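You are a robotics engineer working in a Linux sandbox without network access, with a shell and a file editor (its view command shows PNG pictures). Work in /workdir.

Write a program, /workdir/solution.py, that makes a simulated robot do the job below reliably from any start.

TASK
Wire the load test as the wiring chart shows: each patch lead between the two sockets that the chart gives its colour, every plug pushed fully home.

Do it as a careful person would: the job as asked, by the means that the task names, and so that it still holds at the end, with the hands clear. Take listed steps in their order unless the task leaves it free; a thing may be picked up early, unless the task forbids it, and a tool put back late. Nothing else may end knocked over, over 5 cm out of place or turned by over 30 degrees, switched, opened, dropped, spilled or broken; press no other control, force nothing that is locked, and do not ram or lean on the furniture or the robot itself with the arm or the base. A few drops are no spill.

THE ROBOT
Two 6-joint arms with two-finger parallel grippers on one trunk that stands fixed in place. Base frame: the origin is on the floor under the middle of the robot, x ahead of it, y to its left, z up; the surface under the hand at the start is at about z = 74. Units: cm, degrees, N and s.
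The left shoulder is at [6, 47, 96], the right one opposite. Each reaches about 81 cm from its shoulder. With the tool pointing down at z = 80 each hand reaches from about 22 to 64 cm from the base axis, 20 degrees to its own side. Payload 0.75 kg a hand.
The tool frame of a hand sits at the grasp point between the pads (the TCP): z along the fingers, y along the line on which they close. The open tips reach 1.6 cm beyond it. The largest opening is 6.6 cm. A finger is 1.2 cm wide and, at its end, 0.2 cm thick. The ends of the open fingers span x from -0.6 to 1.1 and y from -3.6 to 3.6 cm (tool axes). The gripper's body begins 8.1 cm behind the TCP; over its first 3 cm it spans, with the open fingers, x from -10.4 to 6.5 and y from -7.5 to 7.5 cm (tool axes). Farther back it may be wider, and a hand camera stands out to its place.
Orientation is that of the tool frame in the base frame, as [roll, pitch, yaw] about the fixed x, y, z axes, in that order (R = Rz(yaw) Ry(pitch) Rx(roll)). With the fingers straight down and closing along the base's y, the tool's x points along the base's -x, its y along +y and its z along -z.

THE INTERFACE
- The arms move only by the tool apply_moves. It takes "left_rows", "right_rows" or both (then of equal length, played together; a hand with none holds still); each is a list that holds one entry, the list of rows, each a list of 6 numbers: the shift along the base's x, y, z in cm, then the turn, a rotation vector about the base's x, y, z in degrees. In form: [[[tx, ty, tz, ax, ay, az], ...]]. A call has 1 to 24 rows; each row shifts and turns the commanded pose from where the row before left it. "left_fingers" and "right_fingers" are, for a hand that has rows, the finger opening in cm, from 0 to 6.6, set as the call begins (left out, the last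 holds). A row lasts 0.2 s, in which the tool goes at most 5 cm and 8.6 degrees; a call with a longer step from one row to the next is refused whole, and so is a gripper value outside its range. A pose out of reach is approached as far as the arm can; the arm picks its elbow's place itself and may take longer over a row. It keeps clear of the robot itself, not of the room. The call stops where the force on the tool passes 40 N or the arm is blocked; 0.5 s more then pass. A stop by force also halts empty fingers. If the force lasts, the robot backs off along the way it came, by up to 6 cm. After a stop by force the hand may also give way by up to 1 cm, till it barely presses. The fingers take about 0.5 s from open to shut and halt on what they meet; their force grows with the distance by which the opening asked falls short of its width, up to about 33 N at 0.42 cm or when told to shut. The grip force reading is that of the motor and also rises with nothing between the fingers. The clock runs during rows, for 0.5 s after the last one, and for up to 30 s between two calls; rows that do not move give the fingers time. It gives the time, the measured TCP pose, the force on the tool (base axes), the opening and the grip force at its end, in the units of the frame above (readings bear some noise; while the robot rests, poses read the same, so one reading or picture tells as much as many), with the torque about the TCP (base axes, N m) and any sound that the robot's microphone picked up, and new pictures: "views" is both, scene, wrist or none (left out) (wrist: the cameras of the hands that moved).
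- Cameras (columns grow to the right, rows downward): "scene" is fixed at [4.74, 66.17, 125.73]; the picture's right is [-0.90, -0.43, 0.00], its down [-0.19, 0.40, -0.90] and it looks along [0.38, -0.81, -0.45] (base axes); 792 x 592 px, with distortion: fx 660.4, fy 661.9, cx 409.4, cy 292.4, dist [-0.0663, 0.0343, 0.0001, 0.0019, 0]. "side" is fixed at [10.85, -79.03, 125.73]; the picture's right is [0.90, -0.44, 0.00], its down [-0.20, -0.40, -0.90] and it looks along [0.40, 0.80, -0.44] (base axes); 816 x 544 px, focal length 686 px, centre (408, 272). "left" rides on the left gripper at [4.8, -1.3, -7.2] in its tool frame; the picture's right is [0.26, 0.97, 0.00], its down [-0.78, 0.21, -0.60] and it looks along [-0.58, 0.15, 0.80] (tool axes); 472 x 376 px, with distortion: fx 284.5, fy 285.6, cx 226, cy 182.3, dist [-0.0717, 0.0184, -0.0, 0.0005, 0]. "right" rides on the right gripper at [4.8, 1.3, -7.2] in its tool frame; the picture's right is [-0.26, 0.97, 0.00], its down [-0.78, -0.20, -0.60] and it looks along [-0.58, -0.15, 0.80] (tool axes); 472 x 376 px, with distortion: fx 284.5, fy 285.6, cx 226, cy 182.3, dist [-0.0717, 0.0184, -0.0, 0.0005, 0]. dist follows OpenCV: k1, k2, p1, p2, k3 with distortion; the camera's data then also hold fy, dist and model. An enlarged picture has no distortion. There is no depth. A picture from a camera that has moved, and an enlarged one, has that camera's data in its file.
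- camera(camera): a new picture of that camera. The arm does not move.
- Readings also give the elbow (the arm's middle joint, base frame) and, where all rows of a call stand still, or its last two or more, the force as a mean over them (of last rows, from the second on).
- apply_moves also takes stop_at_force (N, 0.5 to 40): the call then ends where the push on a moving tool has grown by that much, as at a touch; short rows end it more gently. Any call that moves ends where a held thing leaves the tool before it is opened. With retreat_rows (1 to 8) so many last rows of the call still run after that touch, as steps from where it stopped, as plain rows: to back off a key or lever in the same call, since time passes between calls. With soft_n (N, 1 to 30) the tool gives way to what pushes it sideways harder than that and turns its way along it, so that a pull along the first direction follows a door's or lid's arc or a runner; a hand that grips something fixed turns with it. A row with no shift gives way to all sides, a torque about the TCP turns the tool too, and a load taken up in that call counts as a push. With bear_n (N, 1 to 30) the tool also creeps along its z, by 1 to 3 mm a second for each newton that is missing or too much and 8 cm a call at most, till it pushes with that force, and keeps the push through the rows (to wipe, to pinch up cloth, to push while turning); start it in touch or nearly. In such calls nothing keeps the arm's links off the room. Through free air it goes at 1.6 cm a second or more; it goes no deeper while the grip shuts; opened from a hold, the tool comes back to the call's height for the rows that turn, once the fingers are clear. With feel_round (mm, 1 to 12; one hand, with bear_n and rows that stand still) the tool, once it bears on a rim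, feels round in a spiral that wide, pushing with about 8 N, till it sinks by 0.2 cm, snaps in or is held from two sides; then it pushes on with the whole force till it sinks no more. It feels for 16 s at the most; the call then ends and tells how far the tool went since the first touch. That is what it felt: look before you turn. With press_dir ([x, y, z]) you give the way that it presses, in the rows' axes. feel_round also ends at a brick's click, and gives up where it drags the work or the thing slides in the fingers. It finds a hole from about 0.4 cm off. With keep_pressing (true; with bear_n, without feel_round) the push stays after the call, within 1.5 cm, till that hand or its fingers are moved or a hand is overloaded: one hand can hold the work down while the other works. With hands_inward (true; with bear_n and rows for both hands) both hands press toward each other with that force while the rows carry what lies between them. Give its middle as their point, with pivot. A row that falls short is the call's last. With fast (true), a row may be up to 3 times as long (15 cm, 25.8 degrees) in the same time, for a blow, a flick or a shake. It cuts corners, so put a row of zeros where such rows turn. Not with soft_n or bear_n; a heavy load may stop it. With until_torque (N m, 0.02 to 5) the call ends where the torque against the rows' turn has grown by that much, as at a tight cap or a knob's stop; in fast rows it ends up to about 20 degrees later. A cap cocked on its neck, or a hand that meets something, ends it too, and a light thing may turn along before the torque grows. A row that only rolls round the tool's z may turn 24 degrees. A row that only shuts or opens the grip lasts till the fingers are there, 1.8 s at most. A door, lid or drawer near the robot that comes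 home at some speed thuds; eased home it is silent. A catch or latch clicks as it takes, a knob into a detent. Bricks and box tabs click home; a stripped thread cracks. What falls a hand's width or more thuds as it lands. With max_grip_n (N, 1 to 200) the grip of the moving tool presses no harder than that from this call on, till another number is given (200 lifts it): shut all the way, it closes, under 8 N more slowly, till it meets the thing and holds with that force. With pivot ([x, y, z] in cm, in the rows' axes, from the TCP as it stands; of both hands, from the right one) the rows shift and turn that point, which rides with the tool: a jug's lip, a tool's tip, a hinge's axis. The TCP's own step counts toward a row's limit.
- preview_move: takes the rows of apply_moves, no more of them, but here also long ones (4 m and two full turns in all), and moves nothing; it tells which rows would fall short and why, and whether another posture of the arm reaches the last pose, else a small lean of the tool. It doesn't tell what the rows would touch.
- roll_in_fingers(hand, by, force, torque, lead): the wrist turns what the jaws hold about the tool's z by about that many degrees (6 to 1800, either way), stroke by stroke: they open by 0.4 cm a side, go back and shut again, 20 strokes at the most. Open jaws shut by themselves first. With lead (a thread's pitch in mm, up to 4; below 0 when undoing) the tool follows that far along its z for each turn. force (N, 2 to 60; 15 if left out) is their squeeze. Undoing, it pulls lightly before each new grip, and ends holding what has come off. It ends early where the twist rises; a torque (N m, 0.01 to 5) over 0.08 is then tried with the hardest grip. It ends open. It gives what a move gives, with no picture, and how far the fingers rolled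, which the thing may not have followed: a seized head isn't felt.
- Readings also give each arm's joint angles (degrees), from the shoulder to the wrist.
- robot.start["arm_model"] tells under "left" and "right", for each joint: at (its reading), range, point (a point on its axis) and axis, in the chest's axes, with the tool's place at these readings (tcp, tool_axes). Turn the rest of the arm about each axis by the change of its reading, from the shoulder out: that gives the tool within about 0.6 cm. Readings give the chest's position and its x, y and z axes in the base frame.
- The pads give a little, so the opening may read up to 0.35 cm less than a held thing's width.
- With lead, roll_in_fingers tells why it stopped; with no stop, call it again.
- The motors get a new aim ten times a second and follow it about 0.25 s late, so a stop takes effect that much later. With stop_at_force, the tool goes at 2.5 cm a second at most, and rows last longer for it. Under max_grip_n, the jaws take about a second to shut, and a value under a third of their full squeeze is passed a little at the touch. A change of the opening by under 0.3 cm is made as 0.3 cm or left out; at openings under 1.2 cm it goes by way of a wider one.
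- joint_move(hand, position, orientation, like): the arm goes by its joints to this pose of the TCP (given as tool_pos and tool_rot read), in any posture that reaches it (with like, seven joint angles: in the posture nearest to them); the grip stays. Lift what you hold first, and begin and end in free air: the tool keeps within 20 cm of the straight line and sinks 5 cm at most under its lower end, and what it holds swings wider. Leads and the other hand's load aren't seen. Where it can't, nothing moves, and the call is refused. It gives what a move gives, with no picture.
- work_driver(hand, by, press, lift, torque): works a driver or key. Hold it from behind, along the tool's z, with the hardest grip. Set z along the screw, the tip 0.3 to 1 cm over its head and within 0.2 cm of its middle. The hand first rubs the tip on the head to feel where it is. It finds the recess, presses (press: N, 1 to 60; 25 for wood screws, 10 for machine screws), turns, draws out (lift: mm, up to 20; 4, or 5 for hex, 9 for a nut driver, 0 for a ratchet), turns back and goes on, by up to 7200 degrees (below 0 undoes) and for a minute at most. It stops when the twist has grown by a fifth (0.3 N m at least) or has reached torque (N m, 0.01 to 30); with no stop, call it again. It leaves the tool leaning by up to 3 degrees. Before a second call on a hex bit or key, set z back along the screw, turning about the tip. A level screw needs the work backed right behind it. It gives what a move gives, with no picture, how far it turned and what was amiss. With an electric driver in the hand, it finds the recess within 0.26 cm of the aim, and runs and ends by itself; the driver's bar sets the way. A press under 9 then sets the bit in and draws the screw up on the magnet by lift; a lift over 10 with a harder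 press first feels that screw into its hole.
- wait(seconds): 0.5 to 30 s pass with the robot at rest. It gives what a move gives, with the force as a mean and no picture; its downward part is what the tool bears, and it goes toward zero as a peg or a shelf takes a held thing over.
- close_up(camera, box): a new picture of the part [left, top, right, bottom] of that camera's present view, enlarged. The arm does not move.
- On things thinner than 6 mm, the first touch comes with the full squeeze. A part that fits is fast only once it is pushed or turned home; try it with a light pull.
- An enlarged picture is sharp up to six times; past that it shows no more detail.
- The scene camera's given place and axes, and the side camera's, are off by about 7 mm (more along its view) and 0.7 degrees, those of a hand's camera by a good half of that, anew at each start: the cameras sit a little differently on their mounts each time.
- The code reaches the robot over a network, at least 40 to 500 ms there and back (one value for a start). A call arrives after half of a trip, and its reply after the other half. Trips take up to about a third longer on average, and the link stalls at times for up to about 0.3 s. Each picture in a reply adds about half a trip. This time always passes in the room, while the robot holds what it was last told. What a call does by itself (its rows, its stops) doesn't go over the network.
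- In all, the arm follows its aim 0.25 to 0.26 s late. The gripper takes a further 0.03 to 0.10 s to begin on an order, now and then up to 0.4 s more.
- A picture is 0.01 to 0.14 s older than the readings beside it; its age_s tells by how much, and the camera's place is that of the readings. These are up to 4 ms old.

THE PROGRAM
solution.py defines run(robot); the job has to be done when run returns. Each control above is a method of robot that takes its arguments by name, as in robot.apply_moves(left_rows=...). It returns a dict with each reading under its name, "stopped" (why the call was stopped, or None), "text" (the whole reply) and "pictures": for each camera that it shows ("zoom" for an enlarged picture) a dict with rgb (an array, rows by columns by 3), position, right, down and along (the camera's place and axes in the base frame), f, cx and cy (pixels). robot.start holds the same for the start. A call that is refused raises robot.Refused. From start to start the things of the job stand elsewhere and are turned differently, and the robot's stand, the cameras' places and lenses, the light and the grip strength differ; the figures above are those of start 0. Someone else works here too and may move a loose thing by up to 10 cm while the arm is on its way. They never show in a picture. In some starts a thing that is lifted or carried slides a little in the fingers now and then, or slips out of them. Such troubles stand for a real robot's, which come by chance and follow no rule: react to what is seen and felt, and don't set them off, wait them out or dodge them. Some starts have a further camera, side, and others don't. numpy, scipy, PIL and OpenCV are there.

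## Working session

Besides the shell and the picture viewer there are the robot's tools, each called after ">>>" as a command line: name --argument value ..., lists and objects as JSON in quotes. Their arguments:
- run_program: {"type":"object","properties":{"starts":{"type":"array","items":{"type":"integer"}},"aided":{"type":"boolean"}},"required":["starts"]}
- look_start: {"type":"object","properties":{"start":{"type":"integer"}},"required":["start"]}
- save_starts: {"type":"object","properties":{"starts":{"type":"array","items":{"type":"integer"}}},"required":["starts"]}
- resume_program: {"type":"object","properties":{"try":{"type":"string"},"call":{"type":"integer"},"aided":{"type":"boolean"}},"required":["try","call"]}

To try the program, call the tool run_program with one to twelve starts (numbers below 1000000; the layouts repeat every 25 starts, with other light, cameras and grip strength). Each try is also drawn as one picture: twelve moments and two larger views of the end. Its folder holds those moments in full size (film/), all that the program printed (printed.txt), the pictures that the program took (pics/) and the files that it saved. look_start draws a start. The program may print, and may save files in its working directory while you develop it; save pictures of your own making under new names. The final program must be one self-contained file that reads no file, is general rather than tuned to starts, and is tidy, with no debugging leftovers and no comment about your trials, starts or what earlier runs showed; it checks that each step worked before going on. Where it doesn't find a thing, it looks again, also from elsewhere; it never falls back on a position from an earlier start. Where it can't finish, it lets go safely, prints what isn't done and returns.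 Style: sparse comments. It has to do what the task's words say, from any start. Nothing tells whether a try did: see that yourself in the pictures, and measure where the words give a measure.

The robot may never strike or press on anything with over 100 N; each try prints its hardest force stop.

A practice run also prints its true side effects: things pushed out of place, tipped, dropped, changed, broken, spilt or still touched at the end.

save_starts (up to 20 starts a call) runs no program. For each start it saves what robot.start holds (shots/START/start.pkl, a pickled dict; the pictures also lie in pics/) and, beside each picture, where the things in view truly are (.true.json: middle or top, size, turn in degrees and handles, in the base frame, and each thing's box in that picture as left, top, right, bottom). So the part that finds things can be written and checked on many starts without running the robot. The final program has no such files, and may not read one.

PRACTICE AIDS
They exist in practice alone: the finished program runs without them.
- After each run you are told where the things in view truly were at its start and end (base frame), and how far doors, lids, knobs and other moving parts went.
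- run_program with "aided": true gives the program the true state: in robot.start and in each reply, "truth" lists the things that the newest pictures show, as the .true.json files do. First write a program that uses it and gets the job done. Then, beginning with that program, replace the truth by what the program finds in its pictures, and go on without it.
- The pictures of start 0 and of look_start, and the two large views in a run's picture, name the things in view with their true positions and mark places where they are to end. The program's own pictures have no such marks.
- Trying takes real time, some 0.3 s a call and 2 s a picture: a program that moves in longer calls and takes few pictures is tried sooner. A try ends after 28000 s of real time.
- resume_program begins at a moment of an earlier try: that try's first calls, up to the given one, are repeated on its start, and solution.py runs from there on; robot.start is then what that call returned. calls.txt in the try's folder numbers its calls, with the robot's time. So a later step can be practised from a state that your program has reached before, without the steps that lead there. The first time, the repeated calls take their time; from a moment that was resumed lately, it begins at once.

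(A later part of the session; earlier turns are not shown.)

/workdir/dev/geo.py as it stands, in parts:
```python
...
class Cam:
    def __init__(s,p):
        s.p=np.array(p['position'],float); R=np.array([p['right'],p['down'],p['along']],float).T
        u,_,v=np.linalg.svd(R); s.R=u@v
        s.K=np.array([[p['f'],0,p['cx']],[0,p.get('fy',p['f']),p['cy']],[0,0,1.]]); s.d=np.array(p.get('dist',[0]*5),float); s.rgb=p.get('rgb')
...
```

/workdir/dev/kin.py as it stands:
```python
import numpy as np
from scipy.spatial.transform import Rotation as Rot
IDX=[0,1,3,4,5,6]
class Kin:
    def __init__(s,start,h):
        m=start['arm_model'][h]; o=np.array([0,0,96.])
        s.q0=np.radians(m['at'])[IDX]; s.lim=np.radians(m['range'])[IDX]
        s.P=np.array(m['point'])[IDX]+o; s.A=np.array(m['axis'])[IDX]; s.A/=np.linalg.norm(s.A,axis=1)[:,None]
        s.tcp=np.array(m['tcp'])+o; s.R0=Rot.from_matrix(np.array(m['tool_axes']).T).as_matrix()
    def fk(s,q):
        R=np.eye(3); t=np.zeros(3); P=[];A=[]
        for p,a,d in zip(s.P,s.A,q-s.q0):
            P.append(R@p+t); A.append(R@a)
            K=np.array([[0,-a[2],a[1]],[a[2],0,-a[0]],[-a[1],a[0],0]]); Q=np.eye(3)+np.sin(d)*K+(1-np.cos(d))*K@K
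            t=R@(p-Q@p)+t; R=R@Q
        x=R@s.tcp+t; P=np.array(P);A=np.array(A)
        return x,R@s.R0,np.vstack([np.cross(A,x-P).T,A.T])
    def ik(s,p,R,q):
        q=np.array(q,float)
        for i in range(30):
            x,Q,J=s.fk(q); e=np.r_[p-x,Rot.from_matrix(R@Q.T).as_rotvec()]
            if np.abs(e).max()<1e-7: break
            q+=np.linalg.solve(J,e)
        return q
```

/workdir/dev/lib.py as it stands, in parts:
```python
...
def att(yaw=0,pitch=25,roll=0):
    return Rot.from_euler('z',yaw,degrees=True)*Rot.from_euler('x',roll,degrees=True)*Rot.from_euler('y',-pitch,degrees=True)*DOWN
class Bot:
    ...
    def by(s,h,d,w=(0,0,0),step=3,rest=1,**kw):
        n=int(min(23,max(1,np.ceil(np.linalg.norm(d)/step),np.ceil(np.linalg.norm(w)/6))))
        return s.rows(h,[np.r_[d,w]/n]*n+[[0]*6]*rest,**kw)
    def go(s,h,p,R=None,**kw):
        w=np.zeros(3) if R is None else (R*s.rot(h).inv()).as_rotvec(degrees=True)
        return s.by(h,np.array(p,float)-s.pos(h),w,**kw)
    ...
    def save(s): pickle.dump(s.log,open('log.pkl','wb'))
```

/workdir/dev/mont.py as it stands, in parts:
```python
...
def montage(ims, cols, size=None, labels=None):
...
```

View /workdir/v/a.png

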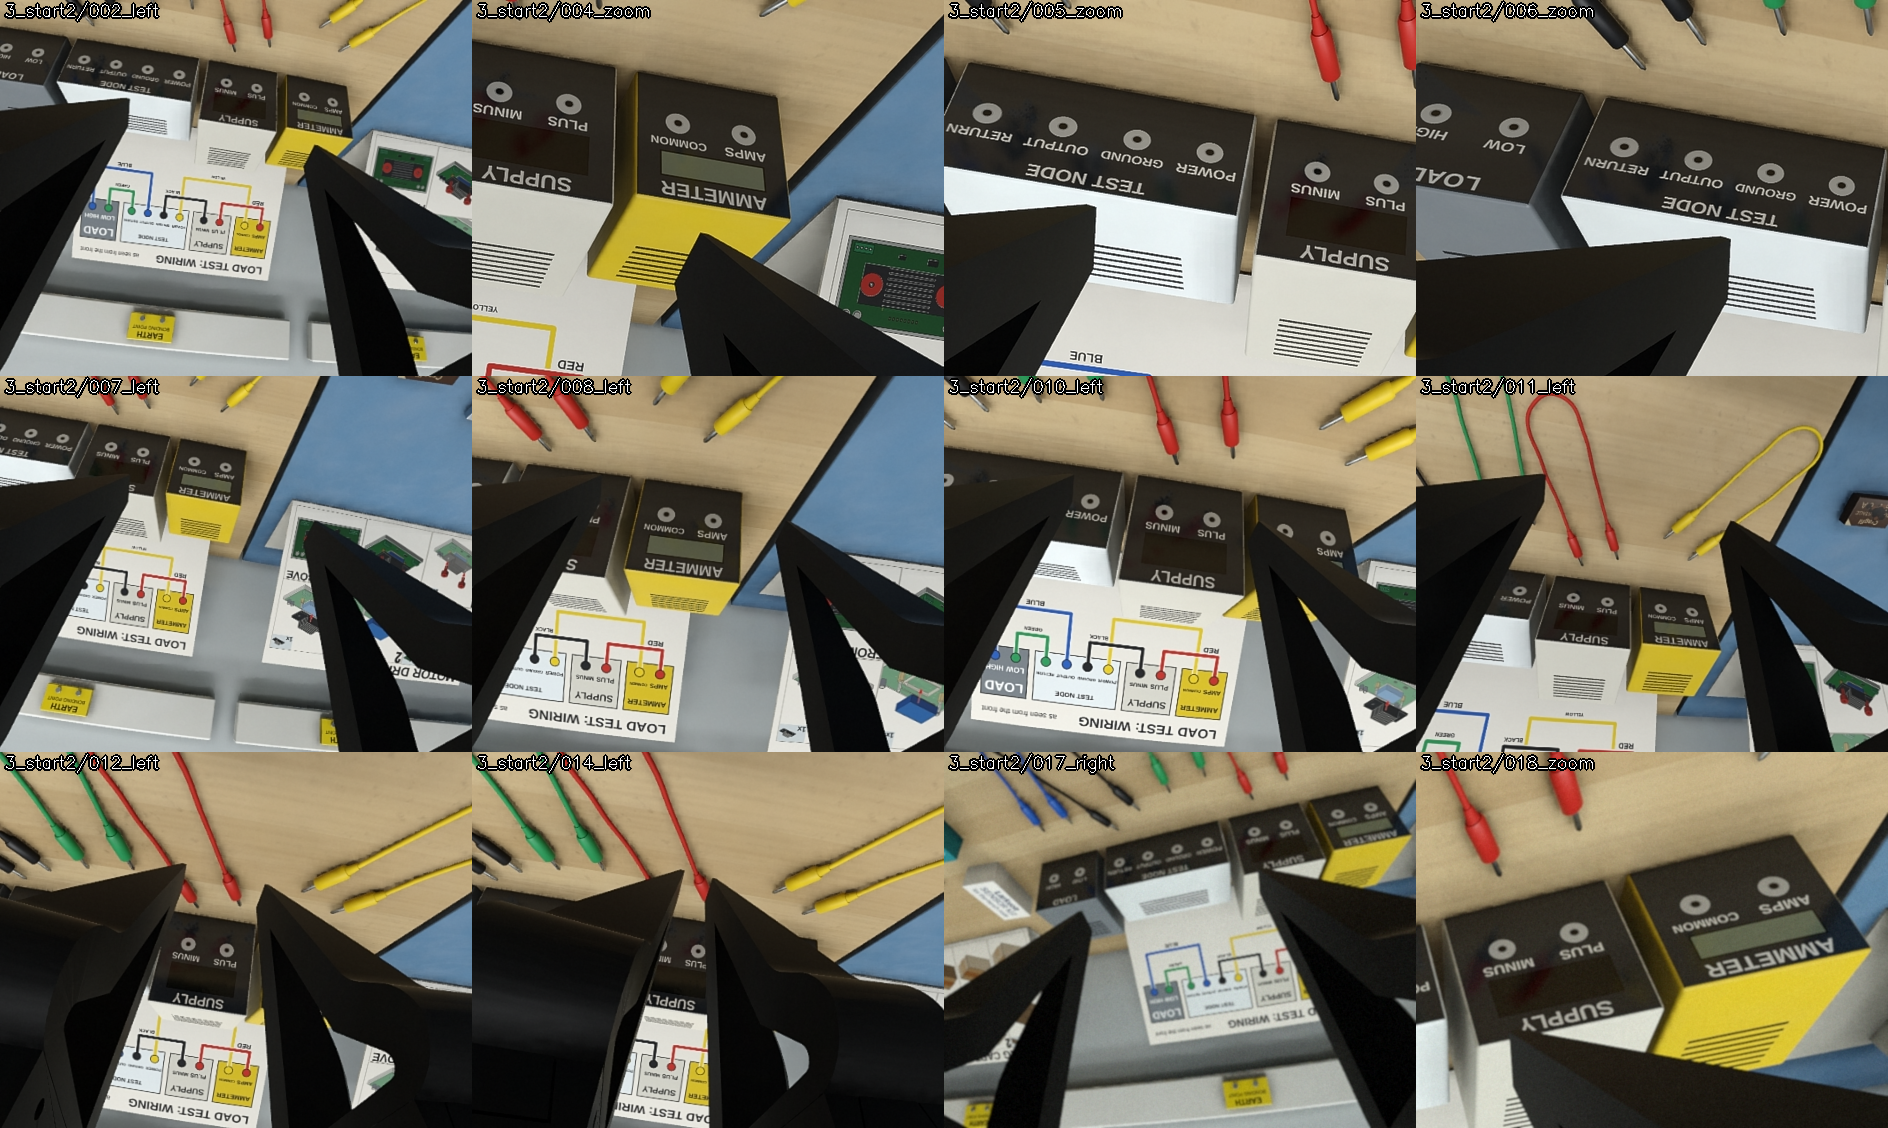

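```bash
cd /workdir; df -h . | tail -1; du -sh runs; cat > dev/vis.py <<'E'
import cv2
import numpy as np
from scipy.optimize import least_squares
from scipy.spatial.transform import Rotation as Rot

TABLE = 74.0
RING_R, HOLE_R = 0.75, 0.26


class View:
    """A picture whose camera pose is corrected by the hand's skew about the TCP."""

    def __init__(self, picture, tcp, rot, skew=np.zeros(6)):
        self.rgb = picture['rgb']
        self.f = np.array([picture['f'], picture.get('fy', picture['f'])])
        self.c = np.array([picture['cx'], picture['cy']])
        self.dist = np.array(picture.get('dist', np.zeros(5)), float)
        u, _, v = np.linalg.svd(np.array([picture[k] for k in ('right', 'down', 'along')]).T)
        self.read = (np.array(picture['position'], float), u @ v, np.array(tcp), rot)
        self.correct(skew)

    def correct(self, skew):
        pos, axes, tcp, rot = self.read
        turn = Rot.from_rotvec(rot.apply(skew[:3]), degrees=True).as_matrix()
        self.pos = tcp + turn @ (pos - tcp) + rot.apply(skew[3:])
        self.axes = turn @ axes

    def project(self, points):
        c = (np.asarray(points) - self.pos) @ self.axes
        n = c[..., :2] / np.maximum(c[..., 2:], 1e-3)
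        r2 = np.minimum((n * n).sum(-1, keepdims=True), 2.0)
        return n * (1 + self.dist[0] * r2 + self.dist[1] * r2 * r2) * self.f + self.c

    def ray(self, pixel):
        d = (np.asarray(pixel, float) - self.c) / self.f
        n = d
        for _ in range(5):
            r2 = (n * n).sum(-1, keepdims=True)
            n = d / (1 + self.dist[0] * r2 + self.dist[1] * r2 * r2)
        return np.concatenate([n, np.ones_like(n[..., :1])], -1) @ self.axes.T

    def hit(self, pixel, axis, value):
        r = self.ray(pixel)
        return self.pos + r * ((value - self.pos[axis]) / r[..., axis:axis + 1])

    def sample(self, image, points, outside=0):
        uv = self.project(points).astype(np.float32)
        return cv2.remap(image, uv[..., 0], uv[..., 1], cv2.INTER_LINEAR, borderValue=(outside,) * 3)


def plane_grid(origin, across, down, width, height, scale):
    i, j = np.meshgrid(np.arange(int(width * scale)), np.arange(int(height * scale)))
    return np.asarray(origin) + (i[..., None] * np.asarray(across) + j[..., None] * np.asarray(down)) / scale


def peaks(score, least, gap):
    top = (score >= cv2.dilate(score, np.ones((gap, gap), np.uint8))) & (score > least)
    top[[0, -1]] = top[:, [0, -1]] = False
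    return np.argwhere(top)


def subpixel(score, j, i):
    def offset(a, b, c):
        return 0.5 * (a - c) / min(a - 2 * b + c, -1e-9)
    return np.array([i + offset(*score[j, i - 1:i + 2]), j + offset(*score[j - 1:j + 2, i])])


def correlate(image, template, support):
    t = (template - template[support].mean()) * support
    box = support.astype(np.float32) / support.sum()
    mean = cv2.filter2D(image, -1, box)
    spread = np.sqrt(np.maximum(cv2.filter2D(image * image, -1, box) - mean * mean, 25))
    return cv2.filter2D(image, -1, (t / np.sqrt((t * t).sum() * support.sum())).astype(np.float32)) / spread


def find_rings(view, panel_x):
    """Pixels of the socket rings that lie in one row, from left to right."""
    scale = 10
    origin = np.array([panel_x, 55, TABLE + 16])
    grid = plane_grid(origin, [0, -1, 0], [0, 0, -1], 110, 24, scale)
    gray = view.sample(view.rgb.astype(np.float32).mean(2), grid)
    blur = scale * np.linalg.norm(view.pos - [panel_x, view.pos[1], TABLE]) / view.f[0]
    radius = np.hypot(*np.mgrid[-14:15, -14:15]) / scale
    score = np.zeros_like(gray)
    for size in (0.82, 1.0, 1.2):
        ring = ((radius < RING_R * size) & (radius > HOLE_R * size)).astype(np.float32)
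        score = np.maximum(score, correlate(gray, cv2.GaussianBlur(ring, (0, 0), blur), radius < 1.15 * size))
    found = []
    for j, i in peaks(score, 0.7, 15):
        patch = gray[j - 14:j + 15, i - 14:i + 15]
        if patch.shape == radius.shape:
            inner, outer = patch[(radius > 0.35) & (radius < 0.55)], patch[(radius > 1.05) & (radius < 1.3)]
            if np.median(inner) > 1.5 * np.median(outer) and np.percentile(outer, 5) > 0:
                found.append(subpixel(score, j, i) / scale)
    found = np.array(sorted(found, key=lambda p: p[0])).reshape(-1, 2)
    row = found[:0]
    for k, a in enumerate(found):
        for b in found[k + 1:]:
            d = (b - a) / np.linalg.norm(b - a)
            near = np.abs((found - a) @ [d[1], -d[0]]) < 0.3
            if abs(d[1]) < 0.25 and near.sum() > len(row):
                row = found[near]
    return view.project(origin + row @ np.array([[0, -1, 0], [0, 0, -1]]))
E
cat > /tmp/t1.py <<'E'
import sys; sys.path.insert(0,'/workdir/dev')
from vis import *; import pickle,time
from mont import montage
np.set_printoptions(precision=2,suppress=True,linewidth=170)
ims=[]
for s in range(1,7):
    L=pickle.load(open(f'/workdir/runs/013_start{s}/log.pkl','rb')); out=[]
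    for tag,r in L:
        if tag in('start','A','B','C','D','T'):
            for h in('left','right'):
                if h in r['pictures']:
                    v=View(r['pictures'][h],r[h+'_tool_pos'],Rot.from_euler('xyz',r[h+'_tool_rot'],degrees=True))
                    t=time.time(); p=find_rings(v,52); dt=time.time()-t
                    out.append(f'{tag[0]}{h[0]}{len(p)}')
                    if tag=='A':
                        im=v.rgb[...,::-1].copy()
                        for q in p: cv2.circle(im,tuple(int(x) for x in q),8,(255,0,255),1)
                        ims.append(im[:200])
    print(s,out,dt)
cv2.imwrite('/workdir/v/a.png',montage(ims,4))
E
python3 /tmp/t1.py
```

```text
/dev/vda        252G  1.8G   80G   3% /
288M	runs
1 ['sl4', 'sr4', 'Al10', 'Bl6', 'Cl4', 'Dl3', 'Tl6', 'Ar9', 'Br6', 'Cr3', 'Dr5', 'Tr5'] 0.624093770980835
2 ['sl4', 'sr5', 'Al9', 'Bl6', 'Cl2', 'Dl5', 'Tl5', 'Ar10', 'Br8', 'Cr5', 'Dr8', 'Tr6'] 0.6305015087127686
3 ['sl4', 'sr4', 'Al10', 'Bl8', 'Cl3', 'Dl6', 'Tl6', 'Ar8', 'Br5', 'Cr0', 'Dr3', 'Tr4'] 0.6400816440582275
4 ['sl4', 'sr3', 'Al9', 'Bl5', 'Cl2', 'Dl4', 'Tl5', 'Ar10', 'Br7', 'Cr3', 'Dr5', 'Tr6'] 0.6302788257598877
5 ['sl5', 'sr3', 'Al10', 'Bl6', 'Cl3', 'Dl3', 'Tl5', 'Ar10', 'Br7', 'Cr3', 'Dr5', 'Tr6'] 0.6184263229370117
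6 ['sl4', 'sr4', 'Al10', 'Bl8', 'Cl4', 'Dl3', 'Tl7', 'Ar8', 'Br5', 'Cr2', 'Dr5', 'Tr4'] 0.6156132221221924
```

View /workdir/v/a.png

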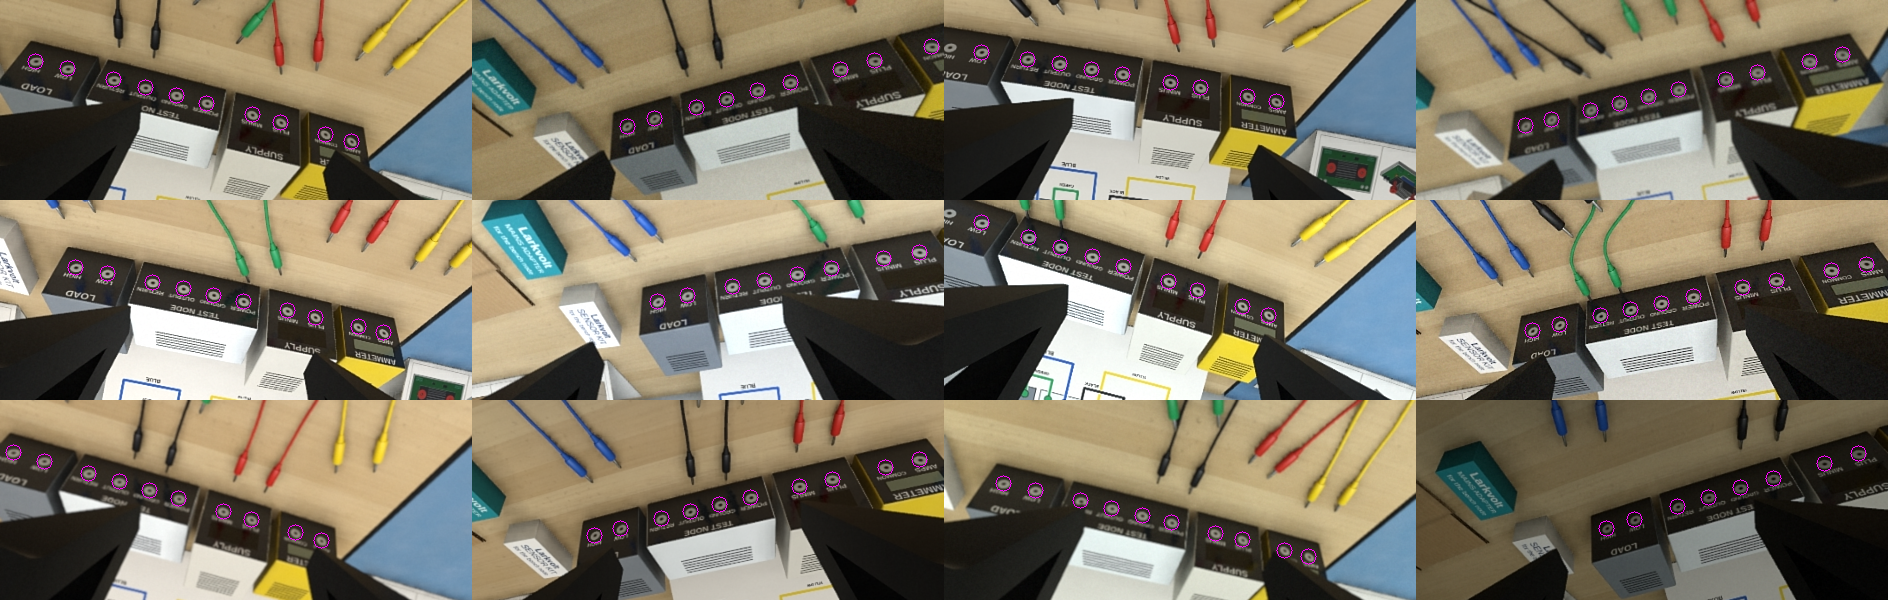

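```bash
cd /workdir; cat >> dev/vis.py <<'E'


def match_row(view, pixels, sockets, slack):
    """Which socket each ring is, from the pattern of their gaps."""
    seen, known = view.hit(pixels, 0, sockets[:, 0].mean())[:, 1], sockets[:, 1]
    fits = []
    for i in range(len(known)):
        for j in range(i + len(seen) - 1, len(known)):
            stretch = (known[j] - known[i]) / (seen[-1] - seen[0])
            mapped = known[i] + stretch * (seen - seen[0])
            index = np.abs(mapped[:, None] - known).argmin(1)
            cost = (((mapped - known[index]) / 0.35) ** 2).sum() + (np.log(stretch) / (0.03 * slack)) ** 2
            fits.append((cost + ((mapped - seen).mean() / slack) ** 2, tuple(index)))
    fits.sort()
    if not fits or fits[0][0] > 25 or any(c < fits[0][0] + 6 and k != fits[0][1] for c, k in fits):
        return None
    return np.array(fits[0][1])


def fit_rig(sightings, sockets):
    """Socket places and each hand's skew that explain all ring sightings."""
    hands = ('left', 'right')

    def unpack(p):
        y = p[3:-12]
        return np.c_[p[0] + p[2] * (y - y.mean()), y, np.full(len(y), p[1])], dict(zip(hands, p[-12:].reshape(2, 6)))

    def misfit(p):
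        places, skews = unpack(p)
        out = [p[-12:] / np.tile([3, 3, 3, 0.4, 0.4, 0.4], 2), p[2:3] / 0.02]
        for hand, view, pixels, index in sightings:
            view.correct(skews[hand])
            out.append((view.project(places[index]) - pixels).ravel() / np.sqrt(len(index)))
        return np.concatenate(out)

    first = np.r_[sockets[:, 0].mean(), sockets[:, 2].mean(), 0, sockets[:, 1], np.zeros(12)]
    fit = least_squares(misfit, first, loss='soft_l1')
    return unpack(fit.x)+(fit,)
E
cat > /tmp/t2.py <<'E'
import sys; sys.path.insert(0,'/workdir/dev')
from vis import *; import pickle,time
np.set_printoptions(precision=2,suppress=True,linewidth=170)
for s in range(1,7):
    L=pickle.load(open(f'/workdir/runs/013_start{s}/log.pkl','rb')); V=[]
    for tag,r in L:
        if tag in('start','A','B','C','D','T'):
            for h in('left','right'):
                if h in r['pictures']:
                    v=View(r['pictures'][h],r[h+'_tool_pos'],Rot.from_euler('xyz',r[h+'_tool_rot'],degrees=True))
                    V.append((h,v,find_rings(v,52),tag))
    h,v,p,_=[x for x in V if len(x[2])==10][0]; S=v.hit(p,0,52.)
    for use in (('A','B'),('A','B','D'),('start','A','B','C','D','T')):
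        sight=[]
        for h,v,p,tag in V:
            if len(p)>=5 and tag in use:
                v.correct(np.zeros(6)); k=match_row(v,p,S,4)
                if k is not None: sight.append((h,v,p,k))
        S2,sk,fit=fit_rig(sight,S)
        sight=[];tags=[]
        for h,v,p,tag in V:
            if len(p)>=2 and tag in use:
                v.correct(sk[h]); k=match_row(v,p,S2,1)
                if k is not None: sight.append((h,v,p,k)); tags.append(tag[0]+h[0])
        S2,sk,fit=fit_rig(sight,S2)
        print(s,len(sight),S2[0],S2[-1],sk['left'],sk['right'])
    print('   ',S2[:,1]-S2[1,1]+16.8)
    print('   ',' '.join(f'{t}:{np.round((v.project(S2[k])-p).mean(0),1)}' for t,(h,v,p,k) in zip(tags,sight)))
E
python3 /tmp/t2.py
```

```text
1 4 [51.32 26.45 78.34] [ 51.56 -20.04  78.34] [ 1.89  0.86 -0.42  0.02 -0.01 -0.01] [ 0.07 -0.14  1.58 -0.02  0.01  0.01]
1 6 [51.31 26.29 78.2 ] [ 51.47 -20.27  78.2 ] [ 2.19  1.15 -0.28 -0.03  0.02 -0.  ] [ 0.34  0.05  1.76  0.03 -0.02  0.  ]
1 12 [51.27 26.1  78.3 ] [ 51.3  -20.34  78.3 ] [ 2.54  0.87  0.46 -0.05  0.11  0.05] [ 0.24  0.45  1.84 -0.09 -0.11 -0.02]
    [ 21.14  16.8    9.7    5.32  -1.38  -5.78 -10.17 -14.54 -20.91 -25.31]
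    sl:[-3.   0.5] sr:[ 0.1 -0.7] Al:[ 1.1 -1.1] Bl:[0.9 0.1] Cl:[0.6 1.8] Dl:[ 0.6 -0.6] Tl:[-2.  -0.1] Ar:[-0.2  0.6] Br:[0.  0.5] Cr:[0.1 0.3] Dr:[-0.3 -0. ] Tr:[ 0.4 -0.7]
2 4 [50.8  21.15 76.44] [ 50.84 -25.41  76.44] [ 2.27 -2.3   4.96 -0.05 -0.19  0.01] [-1.99  0.79 -1.49  0.05  0.21 -0.03]
2 6 [52.34 21.4  78.03] [ 52.34 -24.94  78.03] [-0.07 -5.79  4.64 -0.26 -1.42  0.01] [-0.57 -3.44 -1.07  0.31  1.64  0.  ]
2 12 [52.23 22.47 77.85] [ 52.09 -24.19  77.85] [-0.58 -5.8   3.44  0.28 -0.8  -0.3 ] [ 0.13 -3.93 -0.21  0.98  2.93 -0.14]
    [ 21.26  16.8    9.55   5.14  -1.42  -5.72  -9.96 -14.44 -20.87 -25.39]
    sl:[11.2  1.8] sr:[-7.3  1.9] Al:[-0.9  0.3] Bl:[-0.8 -1. ] Cl:[-1.  -2.5] Dl:[-3.   0.7] Tl:[10.6  0.1] Ar:[ 1.1 -0. ] Br:[ 1.2 -1.1] Cr:[ 1.4 -1.6] Dr:[0.9 0.4] Tr:[-4.4  0.4]
3 4 [50.98 31.29 77.61] [ 51.36 -15.1   77.61] [ 2.06 -0.06  2.01  0.08 -0.07 -0.25] [ 2.34 -1.17 -1.88 -0.07  0.07  0.24]
3 6 [51.09 31.33 77.89] [ 51.59 -15.06  77.89] [ 1.5  -1.38  1.82  0.55 -0.45 -0.2 ] [ 2.8  -1.17 -1.98 -0.5   0.45  0.21]
3 11 [51.08 30.9  78.18] [ 51.63 -14.76  78.18] [ 1.15 -1.46  1.46  0.26 -0.62 -0.04] [ 2.7  -0.11 -1.07 -1.08  0.66  0.08]
    [ 20.96  16.8    9.89   5.61  -1.07  -5.42  -9.61 -13.93 -20.24 -24.7 ]
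    sl:[10.3  0.2] sr:[-1.7  0.4] Al:[-0.1  0.1] Bl:[-2.  -0.9] Cl:[-1.7 -1.2] Dl:[-0.7  0.4] Tl:[2.2 1.2] Ar:[0.1 1. ] Br:[ 1.3 -1.1] Dr:[1.3 0.3] Tr:[-1.4 -0.5]
4 4 [50.93 21.36 77.78] [ 50.76 -25.3   77.78] [ 2.24 -2.44 -2.42  0.01 -0.03 -0.3 ] [ 0.24  1.65 -1.13 -0.01  0.03  0.27]
4 6 [51.33 21.94 78.25] [ 51.42 -24.61  78.25] [ 1.03 -3.66 -2.91  0.1  -0.26 -0.53] [-0.34  0.33 -1.44 -0.1   0.27  0.51]
4 12 [51.31 22.18 78.08] [ 51.87 -24.51  78.08] [ 0.71 -3.47 -4.58  0.21 -0.37 -0.46] [-0.3   0.03 -2.02 -0.19  0.38  0.67]
    [ 21.23  16.8    9.72   5.27  -1.34  -5.77 -10.11 -14.59 -21.01 -25.46]
    sl:[6.8 1.8] sr:[1.7 0.7] Al:[-1.3  0.8] Bl:[-1.2 -1. ] Cl:[-0.6 -0.9] Dl:[-0.8  0.5] Tl:[ 4.6 -0.7] Ar:[-0.  -0.9] Br:[-0.7  0.2] Cr:[-0.2  0.7] Dr:[-0.1 -0.7] Tr:[ 0.1 -0.1]
5 4 [51.93 21.16 78.08] [ 52.23 -25.32  78.08] [ 4.46  0.76 -2.01  0.09 -0.05 -0.3 ] [-0.04 -0.22  0.33 -0.1   0.04  0.3 ]
5 6 [51.59 21.64 77.74] [ 52.05 -24.83  77.74] [ 3.77  1.34 -2.49  0.3  -0.07 -0.52] [-0.68  0.71  0.06 -0.3   0.07  0.49]
5 12 [50.62 21.69 78.57] [ 51.06 -24.67  78.57] [ 3.78  1.13 -1.96  0.74 -0.   -1.56] [-0.96  0.87 -0.41 -0.03  0.02 -0.42]
    [ 21.12  16.8    9.72   5.4   -1.29  -5.74 -10.03 -14.53 -20.89 -25.24]
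    sl:[-1.2  1. ] sr:[ 3.2 -0.3] Al:[ 1.2 -1.1] Bl:[0.4 0.2] Cl:[0.2 0.8] Dl:[ 0.6 -0.6] Tl:[-1.2 -0.1] Ar:[-0.8 -0.3] Br:[-0.5  0.3] Cr:[-0.5  0.8] Dr:[-0.6 -0.2] Tr:[ 0.9 -0.4]
6 4 [51.89 31.13 78.84] [ 51.97 -15.25  78.84] [ 0.97  2.4  -0.89  0.02  0.04 -0.  ] [-0.11  0.4   4.51 -0.02 -0.04  0.01]
6 6 [51.28 31.05 78.19] [ 51.3  -15.45  78.19] [ 1.9   3.98 -0.53  0.08  0.6  -0.08] [-0.62  2.2   4.43 -0.09 -0.59  0.08]
6 12 [50.9  30.59 78.55] [ 50.68 -15.58  78.55] [ 2.39  3.96  0.84  0.13  0.7  -0.28] [-1.06  2.64  3.75 -0.32 -0.87  0.11]
    [ 21.06  16.8    9.89   5.49  -1.26  -5.58 -10.1  -14.46 -20.8  -25.11]
    sl:[-11.1   0.5] sr:[ 2.4 -1.5] Al:[ 1.8 -1.2] Bl:[0.9 1.1] Cl:[1.3 1.8] Dl:[ 1.8 -0.8] Tl:[-5.7 -0.6] Ar:[-1.6 -0. ] Br:[-0.5  0.9] Cr:[-0.  2.] Dr:[-2.6 -0.3] Tr:[ 3.3 -0.6]
```

```bash
cd /workdir; cat > /tmp/t3.py <<'E'
import sys; sys.path.insert(0,'/workdir/dev')
from vis import *; import pickle,time
from kin import *
np.set_printoptions(precision=2,suppress=True,linewidth=170)
Y=np.array([21.2,16.8,9.7,5.3,-1.4,-5.8,-10.2,-14.6,-21,-25.4]); SH={1:5,2:0,3:10,4:0,5:0,6:10}
import os
if not os.path.exists('/tmp/obs.pkl'):
  D={}
  for s in range(1,7):
    L=pickle.load(open(f'/workdir/runs/013_start{s}/log.pkl','rb')); S=np.c_[np.full(10,51.6),Y+SH[s],np.full(10,78.)]
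    for h in('left','right'):
        V=[]; K=Kin(L[0][1],h)
        for tag,r in L:
            if tag in('start','A','B','C','D','T','F') and h in r['pictures']:
                v=View(r['pictures'][h],r[h+'_tool_pos'],Rot.from_euler('xyz',r[h+'_tool_rot'],degrees=True))
                V.append((tag,v,find_rings(v,52),np.radians(r[h+'_joint angles'])[IDX]))
        sk=np.zeros(6)
        for it,(n,sl) in enumerate(((5,4),(2,1))):
            O=[]
            for tag,v,p,q in V:
                v.correct(sk); k=match_row(v,p,S,sl) if len(p)>=n else None
                if k is not None: O.append((tag,v,p,S[k],q))
            def f(x):
                for o in O: o[1].correct(x)
                return np.concatenate([(v.project(X)-p).ravel() for _,v,p,X,q in O]+[x[3:]/.3])
            sk=least_squares(f,sk,loss='soft_l1').x
        for o in O: o[1].rgb=None
        D[s,h]=(K,O)
  pickle.dump(D,open('/tmp/obs.pkl','wb'))
D=pickle.load(open('/tmp/obs.pkl','rb'))
for (s,h),(K,O) in D.items():
    def run(model,n,prior):
        def f(x):
            out=[]
            for _,v,p,X,q in O:
                x0,R0,J=K.fk(q); w,t=model(x,J,R0); v.correct(np.r_[R0.T@w,R0.T@t]); out.append((v.project(X)-p).ravel())
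            return np.concatenate(out+[x/prior])
        r=least_squares(f,np.zeros(n)); return r.x,np.sqrt((r.fun[:-n]**2).mean())
    a,ra=run(lambda x,J,R:(R@x[:3],R@x[3:6]),6,np.r_[[5]*3,[1]*3])
    b,rb=run(lambda x,J,R:(J[3:]@x[:6],J[:3]@np.radians(x[:6])+R@x[6:9]),9,np.r_[[5]*6,[1]*3])
    c,rc=run(lambda x,J,R:(J[3:]@x[:6],R@x[6:9]),9,np.r_[[5]*6,[1]*3])
    print(s,h[0],len(O),f'{ra:.1f}',a,f'{rb:.1f}',b,f'{rc:.1f}',c)
E
python3 /tmp/t3.py
```

```text
1 l 7 1.7 [ 2.53  0.81  0.48 -0.13  0.16  0.29] 0.3 [-0.22 -0.72  0.59  1.58 -1.62 -0.52 -0.17  0.12  0.51] 0.3 [-0.59 -0.09 -0.09  1.77 -1.61 -1.02 -0.04 -0.22  0.24]
1 r 8 0.4 [ 0.29  0.12  1.79 -0.07 -0.15  0.26] 0.3 [-0.15  0.14 -0.3   0.02  0.4   1.69  0.09 -0.05  0.24] 0.3 [-0.31 -0.13 -0.13 -0.    0.4   1.51 -0.01 -0.14  0.25]
2 l 7 4.7 [-0.17 -4.7   2.57  0.27 -1.86 -0.61] 0.3 [ 1.67 -0.11 -0.16 -4.19 -1.75 -2.05  0.45  0.17 -0.18] 1.3 [ 3.4   0.2   0.2  -4.89 -1.13  0.64 -0.07 -1.26 -0.48]
2 r 8 3.3 [ 0.56 -3.66 -0.16  1.45  1.97 -0.54] 0.5 [ 0.92  0.15 -0.47 -2.26 -1.23  0.24  1.13  0.08 -0.33] 1.0 [ 1.16 -0.05 -0.05 -2.89 -1.19  1.08  0.91  1.12 -0.52]
3 l 6 11.7 [-4.24 -1.64 -1.6   1.15 -4.9  -1.19] 8.5 [ 5.94 -3.52  5.61 -3.04 -3.97  3.84 -1.63  0.88 -0.26] 10.2 [-2.29  1.52  1.51 -4.51 -3.63  0.45  1.85 -3.37 -1.22]
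3 r 6 1.3 [ 2.69 -0.01 -0.91 -1.07  0.14  0.05] 0.4 [-0.11  0.39 -0.02 -1.47  1.86 -1.   -0.71  0.75 -0.18] 0.3 [ 0.    0.22  0.22 -1.56  1.75 -0.84 -0.86 -0.06  0.11]
4 l 6 2.8 [ 0.69 -3.46 -4.55  0.28 -1.25 -0.58] 0.4 [ 1.07 -0.4  -0.05 -2.33 -2.03  4.16  0.05  0.54  0.35] 0.8 [ 2.55  0.08  0.08 -2.67 -1.37  6.29 -0.43 -0.79 -0.25]
4 r 8 0.9 [-0.36  0.3  -1.56 -0.24 -0.54  0.85] 0.3 [-0.25  0.16  0.23  0.53 -0.17 -1.48 -0.41 -0.16  0.47] 0.4 [-0.67 -0.07 -0.07  0.56 -0.21 -2.19 -0.2  -0.44  0.78]
5 l 7 5.6 [ 4.01  0.68 -1.71  0.34 -0.6  -0.46] 4.3 [-0.55 -1.97 -1.83  0.47 -3.14 -0.55  3.43  1.82  2.68] 4.8 [-2.75  1.87  1.87  1.74 -8.37 -0.11  0.36 -0.62 -0.03]
5 r 7 1.5 [-0.74  0.41 -0.17 -0.12 -0.57  0.13] 0.3 [-0.73  0.07  0.44  1.01 -0.6  -0.22 -0.25  0.07 -0.33] 0.7 [-1.77 -0.02 -0.02  0.97 -1.04 -1.67 -0.06 -0.44  0.09]
6 l 7 3.9 [2.19 3.09 0.95 0.24 0.92 0.01] 0.2 [-0.86 -0.18  0.37  3.38 -0.52 -1.07 -0.11  0.06  0.06] 0.7 [-2.18 -0.06 -0.06  3.92 -0.93 -2.93  0.42  0.29  0.02]
6 r 8 2.1 [-1.09  1.81  3.5  -0.37 -0.84  0.55] 0.3 [-0.61 -0.26 -0.26  1.54  0.08  3.08  0.22 -0.36  0.68] 0.5 [-1.26 -0.09 -0.09  1.88 -0.31  2.28 -0.03 -0.45  0.46]
```

```bash
cd /workdir; cat > /tmp/t4.py <<'E'
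import sys; sys.path.insert(0,'/workdir/dev')
from lib import *; from kin import *
def pose(r,h): return np.array(r[h+'_tool_pos']),Rot.from_euler('xyz',r[h+'_tool_rot'],degrees=True)
T={'A':(29,5,103,25),'B':(29,22,100,25),'C':(38,20,88,25),'D':(38,6,88,25),'T':(30,10,98,-5),'F':(30,10,84,25)}
for s in (1,3):
  L=pickle.load(open(f'/workdir/runs/013_start{s}/log.pkl','rb')); h='left'; K=Kin(L[0][1],h)
  p,R=pose(L[0][1],h); cp,cR=p.copy(),R; last=L[0][1]; qp=K.ik(p,R.as_matrix(),np.radians(last[h+'_joint angles'])[IDX]); seen=set()
  for tag,r in L[1:12]:
    if tag in T and tag not in seen:
        seen.add(tag); t=T[tag]; p,R=pose(last,h); cp=cp+np.array(t[:3])-p; cR=att(0,t[3])*R.inv()*cR
        p,R=pose(r,h); q=K.ik(p,R.as_matrix(),np.radians(r[h+'_joint angles'])[IDX]); u=K.ik(cp,cR.as_matrix(),q)
        J=K.fk(q)[2]; tau=J[:3].T@np.array(r[h+'_mean force'])/100+J[3:].T@np.array(r[h+'_wrist_torque'])
        print(tag,'dq',np.round(np.degrees(q-qp)),'e',np.degrees(u-q),'tau',tau); qp=q
    if h+'_tool_pos' in r: last=r
L=pickle.load(open('/workdir/runs/012_start0/log.pkl','rb')); C=pickle.load(open('/workdir/runs/012_start0/c.pkl','rb'))
K=Kin(L[0][1],h) if 'arm_model' in L[0][1] else K
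cp=None;E=[];TA=[];Q=[]
for d,w,r in C[27:]:
    p,R=pose(r,h)
    if cp is None: cp,cR=p.copy(),R
    else: cp=cp+d
    q=K.ik(p,R.as_matrix(),np.radians(r[h+'_joint angles'])[IDX]); u=K.ik(cp,cR.as_matrix(),q); J=K.fk(q)[2]
    E.append(np.degrees(u-q)); Q.append(np.degrees(q)); TA.append(J[:3].T@np.array(r[h+'_mean force'])/100+J[3:].T@np.array(r[h+'_wrist_torque']))
E=np.array(E);TA=np.array(TA);Q=np.array(Q)
for j in range(6): print(j,np.polyfit(E[:,j],TA[:,j],1),np.corrcoef(E[:,j],TA[:,j])[0,1].round(2),E[:,j].min().round(2),E[:,j].max().round(2),TA[:,j].min().round(2),TA[:,j].max().round(2))
print(np.linalg.lstsq(np.c_[E,np.ones(len(E))],TA,rcond=None)[0].T)
E
python3 /tmp/t4.py
```

```text
A dq [ 21.   9.   5. -24. -22.  23.] e [ 0.15  0.06 -0.25  0.18 -0.02  0.48] tau [-0.24  0.07  1.08  0.15  0.86 -0.05]
B dq [-10. -28.  40.   0. -15.  -4.] e [-0.25  0.28  0.38 -0.17 -0.81  0.36] tau [ 0.38 -0.05 -1.37 -0.1  -0.81  0.05]
C dq [-12.  22.   0.  -6. -25.   0.] e [ 0.2   1.57 -1.74 -0.59  0.45  1.13] tau [-0.16  0.07  1.43  0.15  0.82 -0.02]
D dq [ 12.  20. -32.   2.  16.   5.] e [ 0.06  1.17 -2.44  0.42  1.1   0.06] tau [-0.4   0.16  1.67  0.09  1.1  -0.07]
T dq [ -4.  -9.  -7.  31.  30. -18.] e [-0.31 -0.73 -1.12  0.22  0.45 -0.06] tau [ 0.11  1.31  0.61  0.02 -0.25  0.07]
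F dq [ 11.  -1.  30. -38. -40.  34.] e [ 0.18  1.18 -0.99  0.47  0.01 -0.4 ] tau [-0.21 -0.67 -0.53 -0.18  0.02 -0.05]
A dq [ 52.  12. -12. -25.  -8.  54.] e [-0.18 -0.28 -0.27  0.6  -0.27  0.31] tau [-0.49  0.64  2.23  0.26  1.38 -0.1 ]
B dq [-11. -29.  40.   0. -16.  -4.] e [-0.75 -0.04 -0.06  0.97 -0.4  -0.61] tau [ 0.59 -0.1  -1.67 -0.05 -0.95  0.04]
C dq [-12.  22.  -0.  -5. -23.  -0.] e [-0.33  0.98 -1.45  0.65  0.09 -0.41] tau [-0.32  0.4   2.05  0.22  1.14 -0.02]
D dq [ 11.  20. -31.   2.  15.   4.] e [ 0.04  0.62 -1.75  0.68  0.52 -0.05] tau [-0.54  0.2   1.95  0.1   1.29 -0.05]
T dq [ -4. -10.  -7.  31.  30. -17.] e [-0.56 -1.03 -0.7   0.72  0.13 -0.67] tau [ 0.2   1.46  0.95  0.06 -0.07  0.09]
F dq [ 11.  -1.  29. -38. -40.  33.] e [ 0.06  0.53 -0.11  0.78 -0.39 -0.49] tau [-0.23 -1.02 -0.93 -0.26 -0.06 -0.02]
0 [-0.66  0.07] -0.58 -0.41 0.61 -0.62 0.73
1 [-0.71  0.63] -0.53 -0.28 1.28 -1.23 1.4
2 [-3.27 -1.25] -0.92 -1.17 0.25 -1.8 2.02
3 [0.76 0.03] 0.59 -0.26 0.2 -0.27 0.29
4 [ 2.37 -0.62] 0.51 -0.05 0.55 -1.14 1.13
5 [-0.12 -0.02] -0.71 -0.65 0.36 -0.09 0.11
[[-0.87 -0.43  0.35 -0.14  0.83  0.35  0.28]
 [ 0.03 -1.29 -1.84 -0.17 -0.82 -0.11  0.38]
 [ 0.23  0.65 -3.29 -0.09 -1.92 -0.6  -1.27]
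 [-0.16 -0.04 -0.39 -0.42  0.01 -0.21 -0.14]
 [ 0.23  0.84 -1.37  0.01 -1.06 -0.35 -0.86]
 [ 0.02  0.01  0.03 -0.32  0.07 -0.23 -0.04]]
```

```bash
cd /workdir; sed -i 's/^        if h:$/        if s.quiet: return r\n        if h:/; s/s.n=0$/s.n=0; s.quiet=True/' dev/lib.py; cat > solution.py <<'E'
import sys; sys.path.insert(0,'/workdir/dev')
from lib import *
from kin import *
def run(robot):
    b=Bot(robot); h='left'; K=Kin(robot.start,h); C=[]
    def q(): return K.ik(b.pos(h),b.rot(h).as_matrix(),np.radians(b.last[h+'_joint angles'])[IDX])
    def jm(steps,tag,rest=2,**k):
        rows=[np.r_[J[:3]@np.radians(d),J[3:]@d] for d in steps]
        r=b.rows(h,rows+[[0]*6]*rest,tag=tag,**k); C.append((tag,np.sum(steps,0),np.degrees(q()),len(b.log)-1))
    try:
        b.go('right',[25,-50,108],att(0,0))
        for P,R in(([42,19,83],att(0,25)),([43,2,83],att(0,25,-20))):
            b.go(h,P,R,rest=2); b.go(h,P,R,rest=2); J=K.fk(q())[2]
            u=np.array([1,1,-1,1,1,1.])*np.array([1,1,1,.5,.5,.5])
            jm([-u*.8]*2,'pre'); jm([u*.8]*3,'pre',views='wrist')
            for i in range(9): jm([-u*.22],'dn',views='wrist')
            for i in range(9): jm([u*.22],'up',views='wrist')
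            for off in([0,0,0,0,0,0],[.2,0,0,0,0,0],[-.1,.1,0,0,0,0],[0,-.2,.2,0,.1,0],[-.1,.1,-.2,0,-.1,0]):
                A=np.array([.85,-.75,.65,-.55,.45,-.35,.25,0]); st=np.diff(np.r_[0,A]); rows=[]
                for k,x in enumerate(st): rows+=[u*x+(off if k==0 else 0),u*0]
                jm(rows,'deg',views='wrist')
            back=np.degrees(np.linalg.solve(J,[3,0,0,0,0,0]))
            for off in([0,0,0],[0,0,0],[0,.2,0],[0,-.1,.1],[.2,-.1,-.2],[-.2,0,.1]):
                o=np.degrees(np.linalg.solve(J,np.r_[off,0,0,0]))
                jm([-back/2+o,-back/2,back*0,back/3,back/3,back/3],'back',views='wrist')
            b.by(h,[-6,0,3])
    finally: b.save(); pickle.dump(C,open('c.pkl','wb'))
E
python3 - <<'E'
import sys; sys.path.insert(0,'/workdir/dev')
from lib import *
print(att(0,25,-20).as_matrix()[:,2])
E
```

```text
[ 0.42 -0.31 -0.85]
```

>>> run_program --starts '[2,3,6]'

```text
start 2: the program ran to its end; ended at 145 s after 69 calls; force stops 0; side effects: none; picture: runs/014_start2/film.png
truly, at the start (base frame, cm): yellow patch lead middle [33.3, 24.7, 74.3]; yellow patch plug middle [43.7, 20.6, 74.6], turned -124.0 degrees; yellow patch plug middle [41.0, 16.6, 74.6], turned -124.0 degrees; red patch lead middle [35.8, 3.0, 74.3]; red patch plug middle [45.0, 9.4, 74.6], turned -68.0 degrees; red patch plug middle [46.8, 5.0, 74.6], turned -68.0 degrees; green patch lead middle [31.3, -5.3, 74.3]; green patch plug middle [41.5, -0.8, 74.6], turned -78.0 degrees; green patch plug middle [42.5, -5.5, 74.6], turned -78.0 degrees; black patch lead middle [36.0, -18.1, 74.3]; black patch plug middle [44.2, -10.6, 74.6], turned -63.0 degrees; black patch plug middle [46.6, -14.7, 74.6], turned -59.0 degrees; blue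 patch lead middle [32.3, -21.9, 74.4]; blue patch plug middle [43.3, -19.5, 74.6], turned -83.0 degrees; blue patch plug middle [43.2, -23.6, 74.6], turned -89.0 degrees; burnt power module middle [34.1, 39.0, 74.9], turned -84.0 degrees
truly, at the end (base frame, cm): yellow patch lead middle [33.3, 24.7, 74.3]; yellow patch plug middle [43.7, 20.6, 74.6], turned -124.0 degrees; yellow patch plug middle [41.0, 16.6, 74.6], turned -124.0 degrees; red patch lead middle [35.8, 3.0, 74.3]; red patch plug middle [45.0, 9.4, 74.6], turned -68.0 degrees; red patch plug middle [46.8, 5.0, 74.6], turned -68.0 degrees; green patch lead middle [31.3, -5.3, 74.3]; green patch plug middle [41.5, -0.8, 74.6], turned -78.0 degrees; green patch plug middle [42.5, -5.5, 74.6], turned -78.0 degrees; black patch lead middle [36.0, -18.1, 74.3]; black patch plug middle [44.2, -10.6, 74.6], turned -63.0 degrees; black patch plug middle [46.6, -14.7, 74.6], turned -59.0 degrees; blue patch lead middle [32.3, -21.9, 74.4]; blue patch plug middle [43.3, -19.5, 74.6], turned -83.0 degrees; blue patch plug middle [43.2, -23.6, 74.6], turned -89.0 degrees; shipping carton left bottom flap middle [29.1, -53.5, 74.8], turned to 0.0 degrees (shut 90.0, open 0.0)
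truly, parts that move: shipping carton left bottom flap turns from 90 (shut) to 0 (open) degrees: 0 at the start, 0 to 0 on the way, 0 at the end

start 3: the program ran to its end; ended at 143 s after 69 calls; force stops 0; side effects: none; picture: runs/014_start3/film.png
truly, at the start (base frame, cm): yellow patch lead middle [28.9, 30.0, 74.3]; yellow patch plug middle [39.4, 33.6, 74.6], turned -84.0 degrees; yellow patch plug middle [40.0, 28.9, 74.6], turned -84.0 degrees; red patch lead middle [28.5, 19.2, 74.3]; red patch plug middle [39.4, 21.6, 74.6], turned -90.0 degrees; red patch plug middle [39.4, 16.8, 74.6], turned -90.0 degrees; green patch lead middle [38.4, 4.1, 74.4]; green patch plug middle [46.3, 11.8, 74.6], turned -58.0 degrees; green patch plug middle [48.9, 7.8, 74.6], turned -58.0 degrees; black patch lead middle [27.1, 5.0, 74.3]; black patch plug middle [38.0, 2.2, 74.6], turned -117.0 degrees; black patch plug middle [35.8, -2.1, 74.6], turned -117.0 degrees; blue patch lead middle [33.5, -19.7, 74.3]; blue patch plug middle [42.7, -13.3, 74.6], turned -68.0 degrees; blue patch plug middle [44.5, -17.7, 74.6], turned -68.0 degrees; burnt power module middle [34.1, 49.0, 74.9], turned -84.0 degrees
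truly, at the end (base frame, cm): yellow patch lead middle [28.9, 30.0, 74.3]; yellow patch plug middle [39.4, 33.6, 74.6], turned -84.0 degrees; yellow patch plug middle [40.0, 28.9, 74.6], turned -84.0 degrees; red patch lead middle [28.5, 19.2, 74.3]; red patch plug middle [39.4, 21.6, 74.6], turned -90.0 degrees; red patch plug middle [39.4, 16.8, 74.6], turned -90.0 degrees; green patch lead middle [38.4, 4.1, 74.4]; green patch plug middle [46.3, 11.8, 74.6], turned -58.0 degrees; green patch plug middle [48.9, 7.8, 74.6], turned -58.0 degrees; black patch lead middle [27.1, 5.0, 74.3]; black patch plug middle [38.0, 2.2, 74.6], turned -117.0 degrees; black patch plug middle [35.8, -2.1, 74.6], turned -117.0 degrees; blue patch lead middle [33.5, -19.7, 74.3]; blue patch plug middle [42.7, -13.3, 74.6], turned -68.0 degrees; blue patch plug middle [44.5, -17.7, 74.6], turned -68.0 degrees; mains adapter box middle [39.1, -27.5, 76.0], turned -6.0 degrees

start 6: the program ran to its end; ended at 146 s after 69 calls; force stops 0; side effects: none; picture: runs/014_start6/film.png
truly, at the start (base frame, cm): yellow patch lead middle [32.0, 26.7, 74.4]; yellow patch plug middle [42.3, 30.8, 74.6], turned -81.0 degrees; yellow patch plug middle [43.2, 26.5, 74.6], turned -82.0 degrees; red patch lead middle [29.5, 21.6, 74.4]; red patch plug middle [40.5, 19.9, 74.6], turned -109.0 degrees; red patch plug middle [39.1, 16.4, 74.6], turned -105.0 degrees; green patch lead middle [26.7, 3.4, 74.3]; green patch plug middle [35.9, 9.7, 74.6], turned -69.0 degrees; green patch plug middle [37.8, 5.1, 74.6], turned -69.0 degrees; black patch lead middle [35.1, 8.8, 74.2]; black patch plug middle [46.2, 10.2, 74.6], turned -95.0 degrees; black patch plug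 middle [45.8, 5.4, 74.6], turned -95.0 degrees; blue patch lead middle [27.3, -9.8, 74.3]; blue patch plug middle [38.5, -10.3, 74.6], turned -105.0 degrees; blue patch plug middle [37.3, -15.0, 74.6], turned -105.0 degrees; mains adapter box middle [39.1, -27.5, 76.0], turned -6.0 degrees
truly, at the end (base frame, cm): yellow patch lead middle [32.0, 26.7, 74.4]; yellow patch plug middle [42.3, 30.8, 74.6], turned -81.0 degrees; yellow patch plug middle [43.2, 26.5, 74.6], turned -82.0 degrees; red patch lead middle [29.5, 21.6, 74.4]; red patch plug middle [40.5, 19.9, 74.6], turned -109.0 degrees; red patch plug middle [39.1, 16.4, 74.6], turned -105.0 degrees; green patch lead middle [26.7, 3.4, 74.3]; green patch plug middle [35.9, 9.7, 74.6], turned -69.0 degrees; green patch plug middle [37.8, 5.1, 74.6], turned -69.0 degrees; black patch lead middle [35.1, 8.8, 74.2]; black patch plug middle [46.2, 10.2, 74.6], turned -95.0 degrees; black patch plug middle [45.8, 5.4, 74.6], turned -95.0 degrees; blue patch lead middle [27.3, -9.8, 74.3]; blue patch plug middle [38.5, -10.3, 74.6], turned -105.0 degrees; blue patch plug middle [37.3, -15.0, 74.6], turned -105.0 degrees; mains adapter box middle [39.1, -27.5, 76.0], turned -6.0 degrees
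truly, parts that move: shipping carton left bottom flap turns from 90 (shut) to 0 (open) degrees: 0 at the start, 0 to 0 on the way, 0 at the end
```

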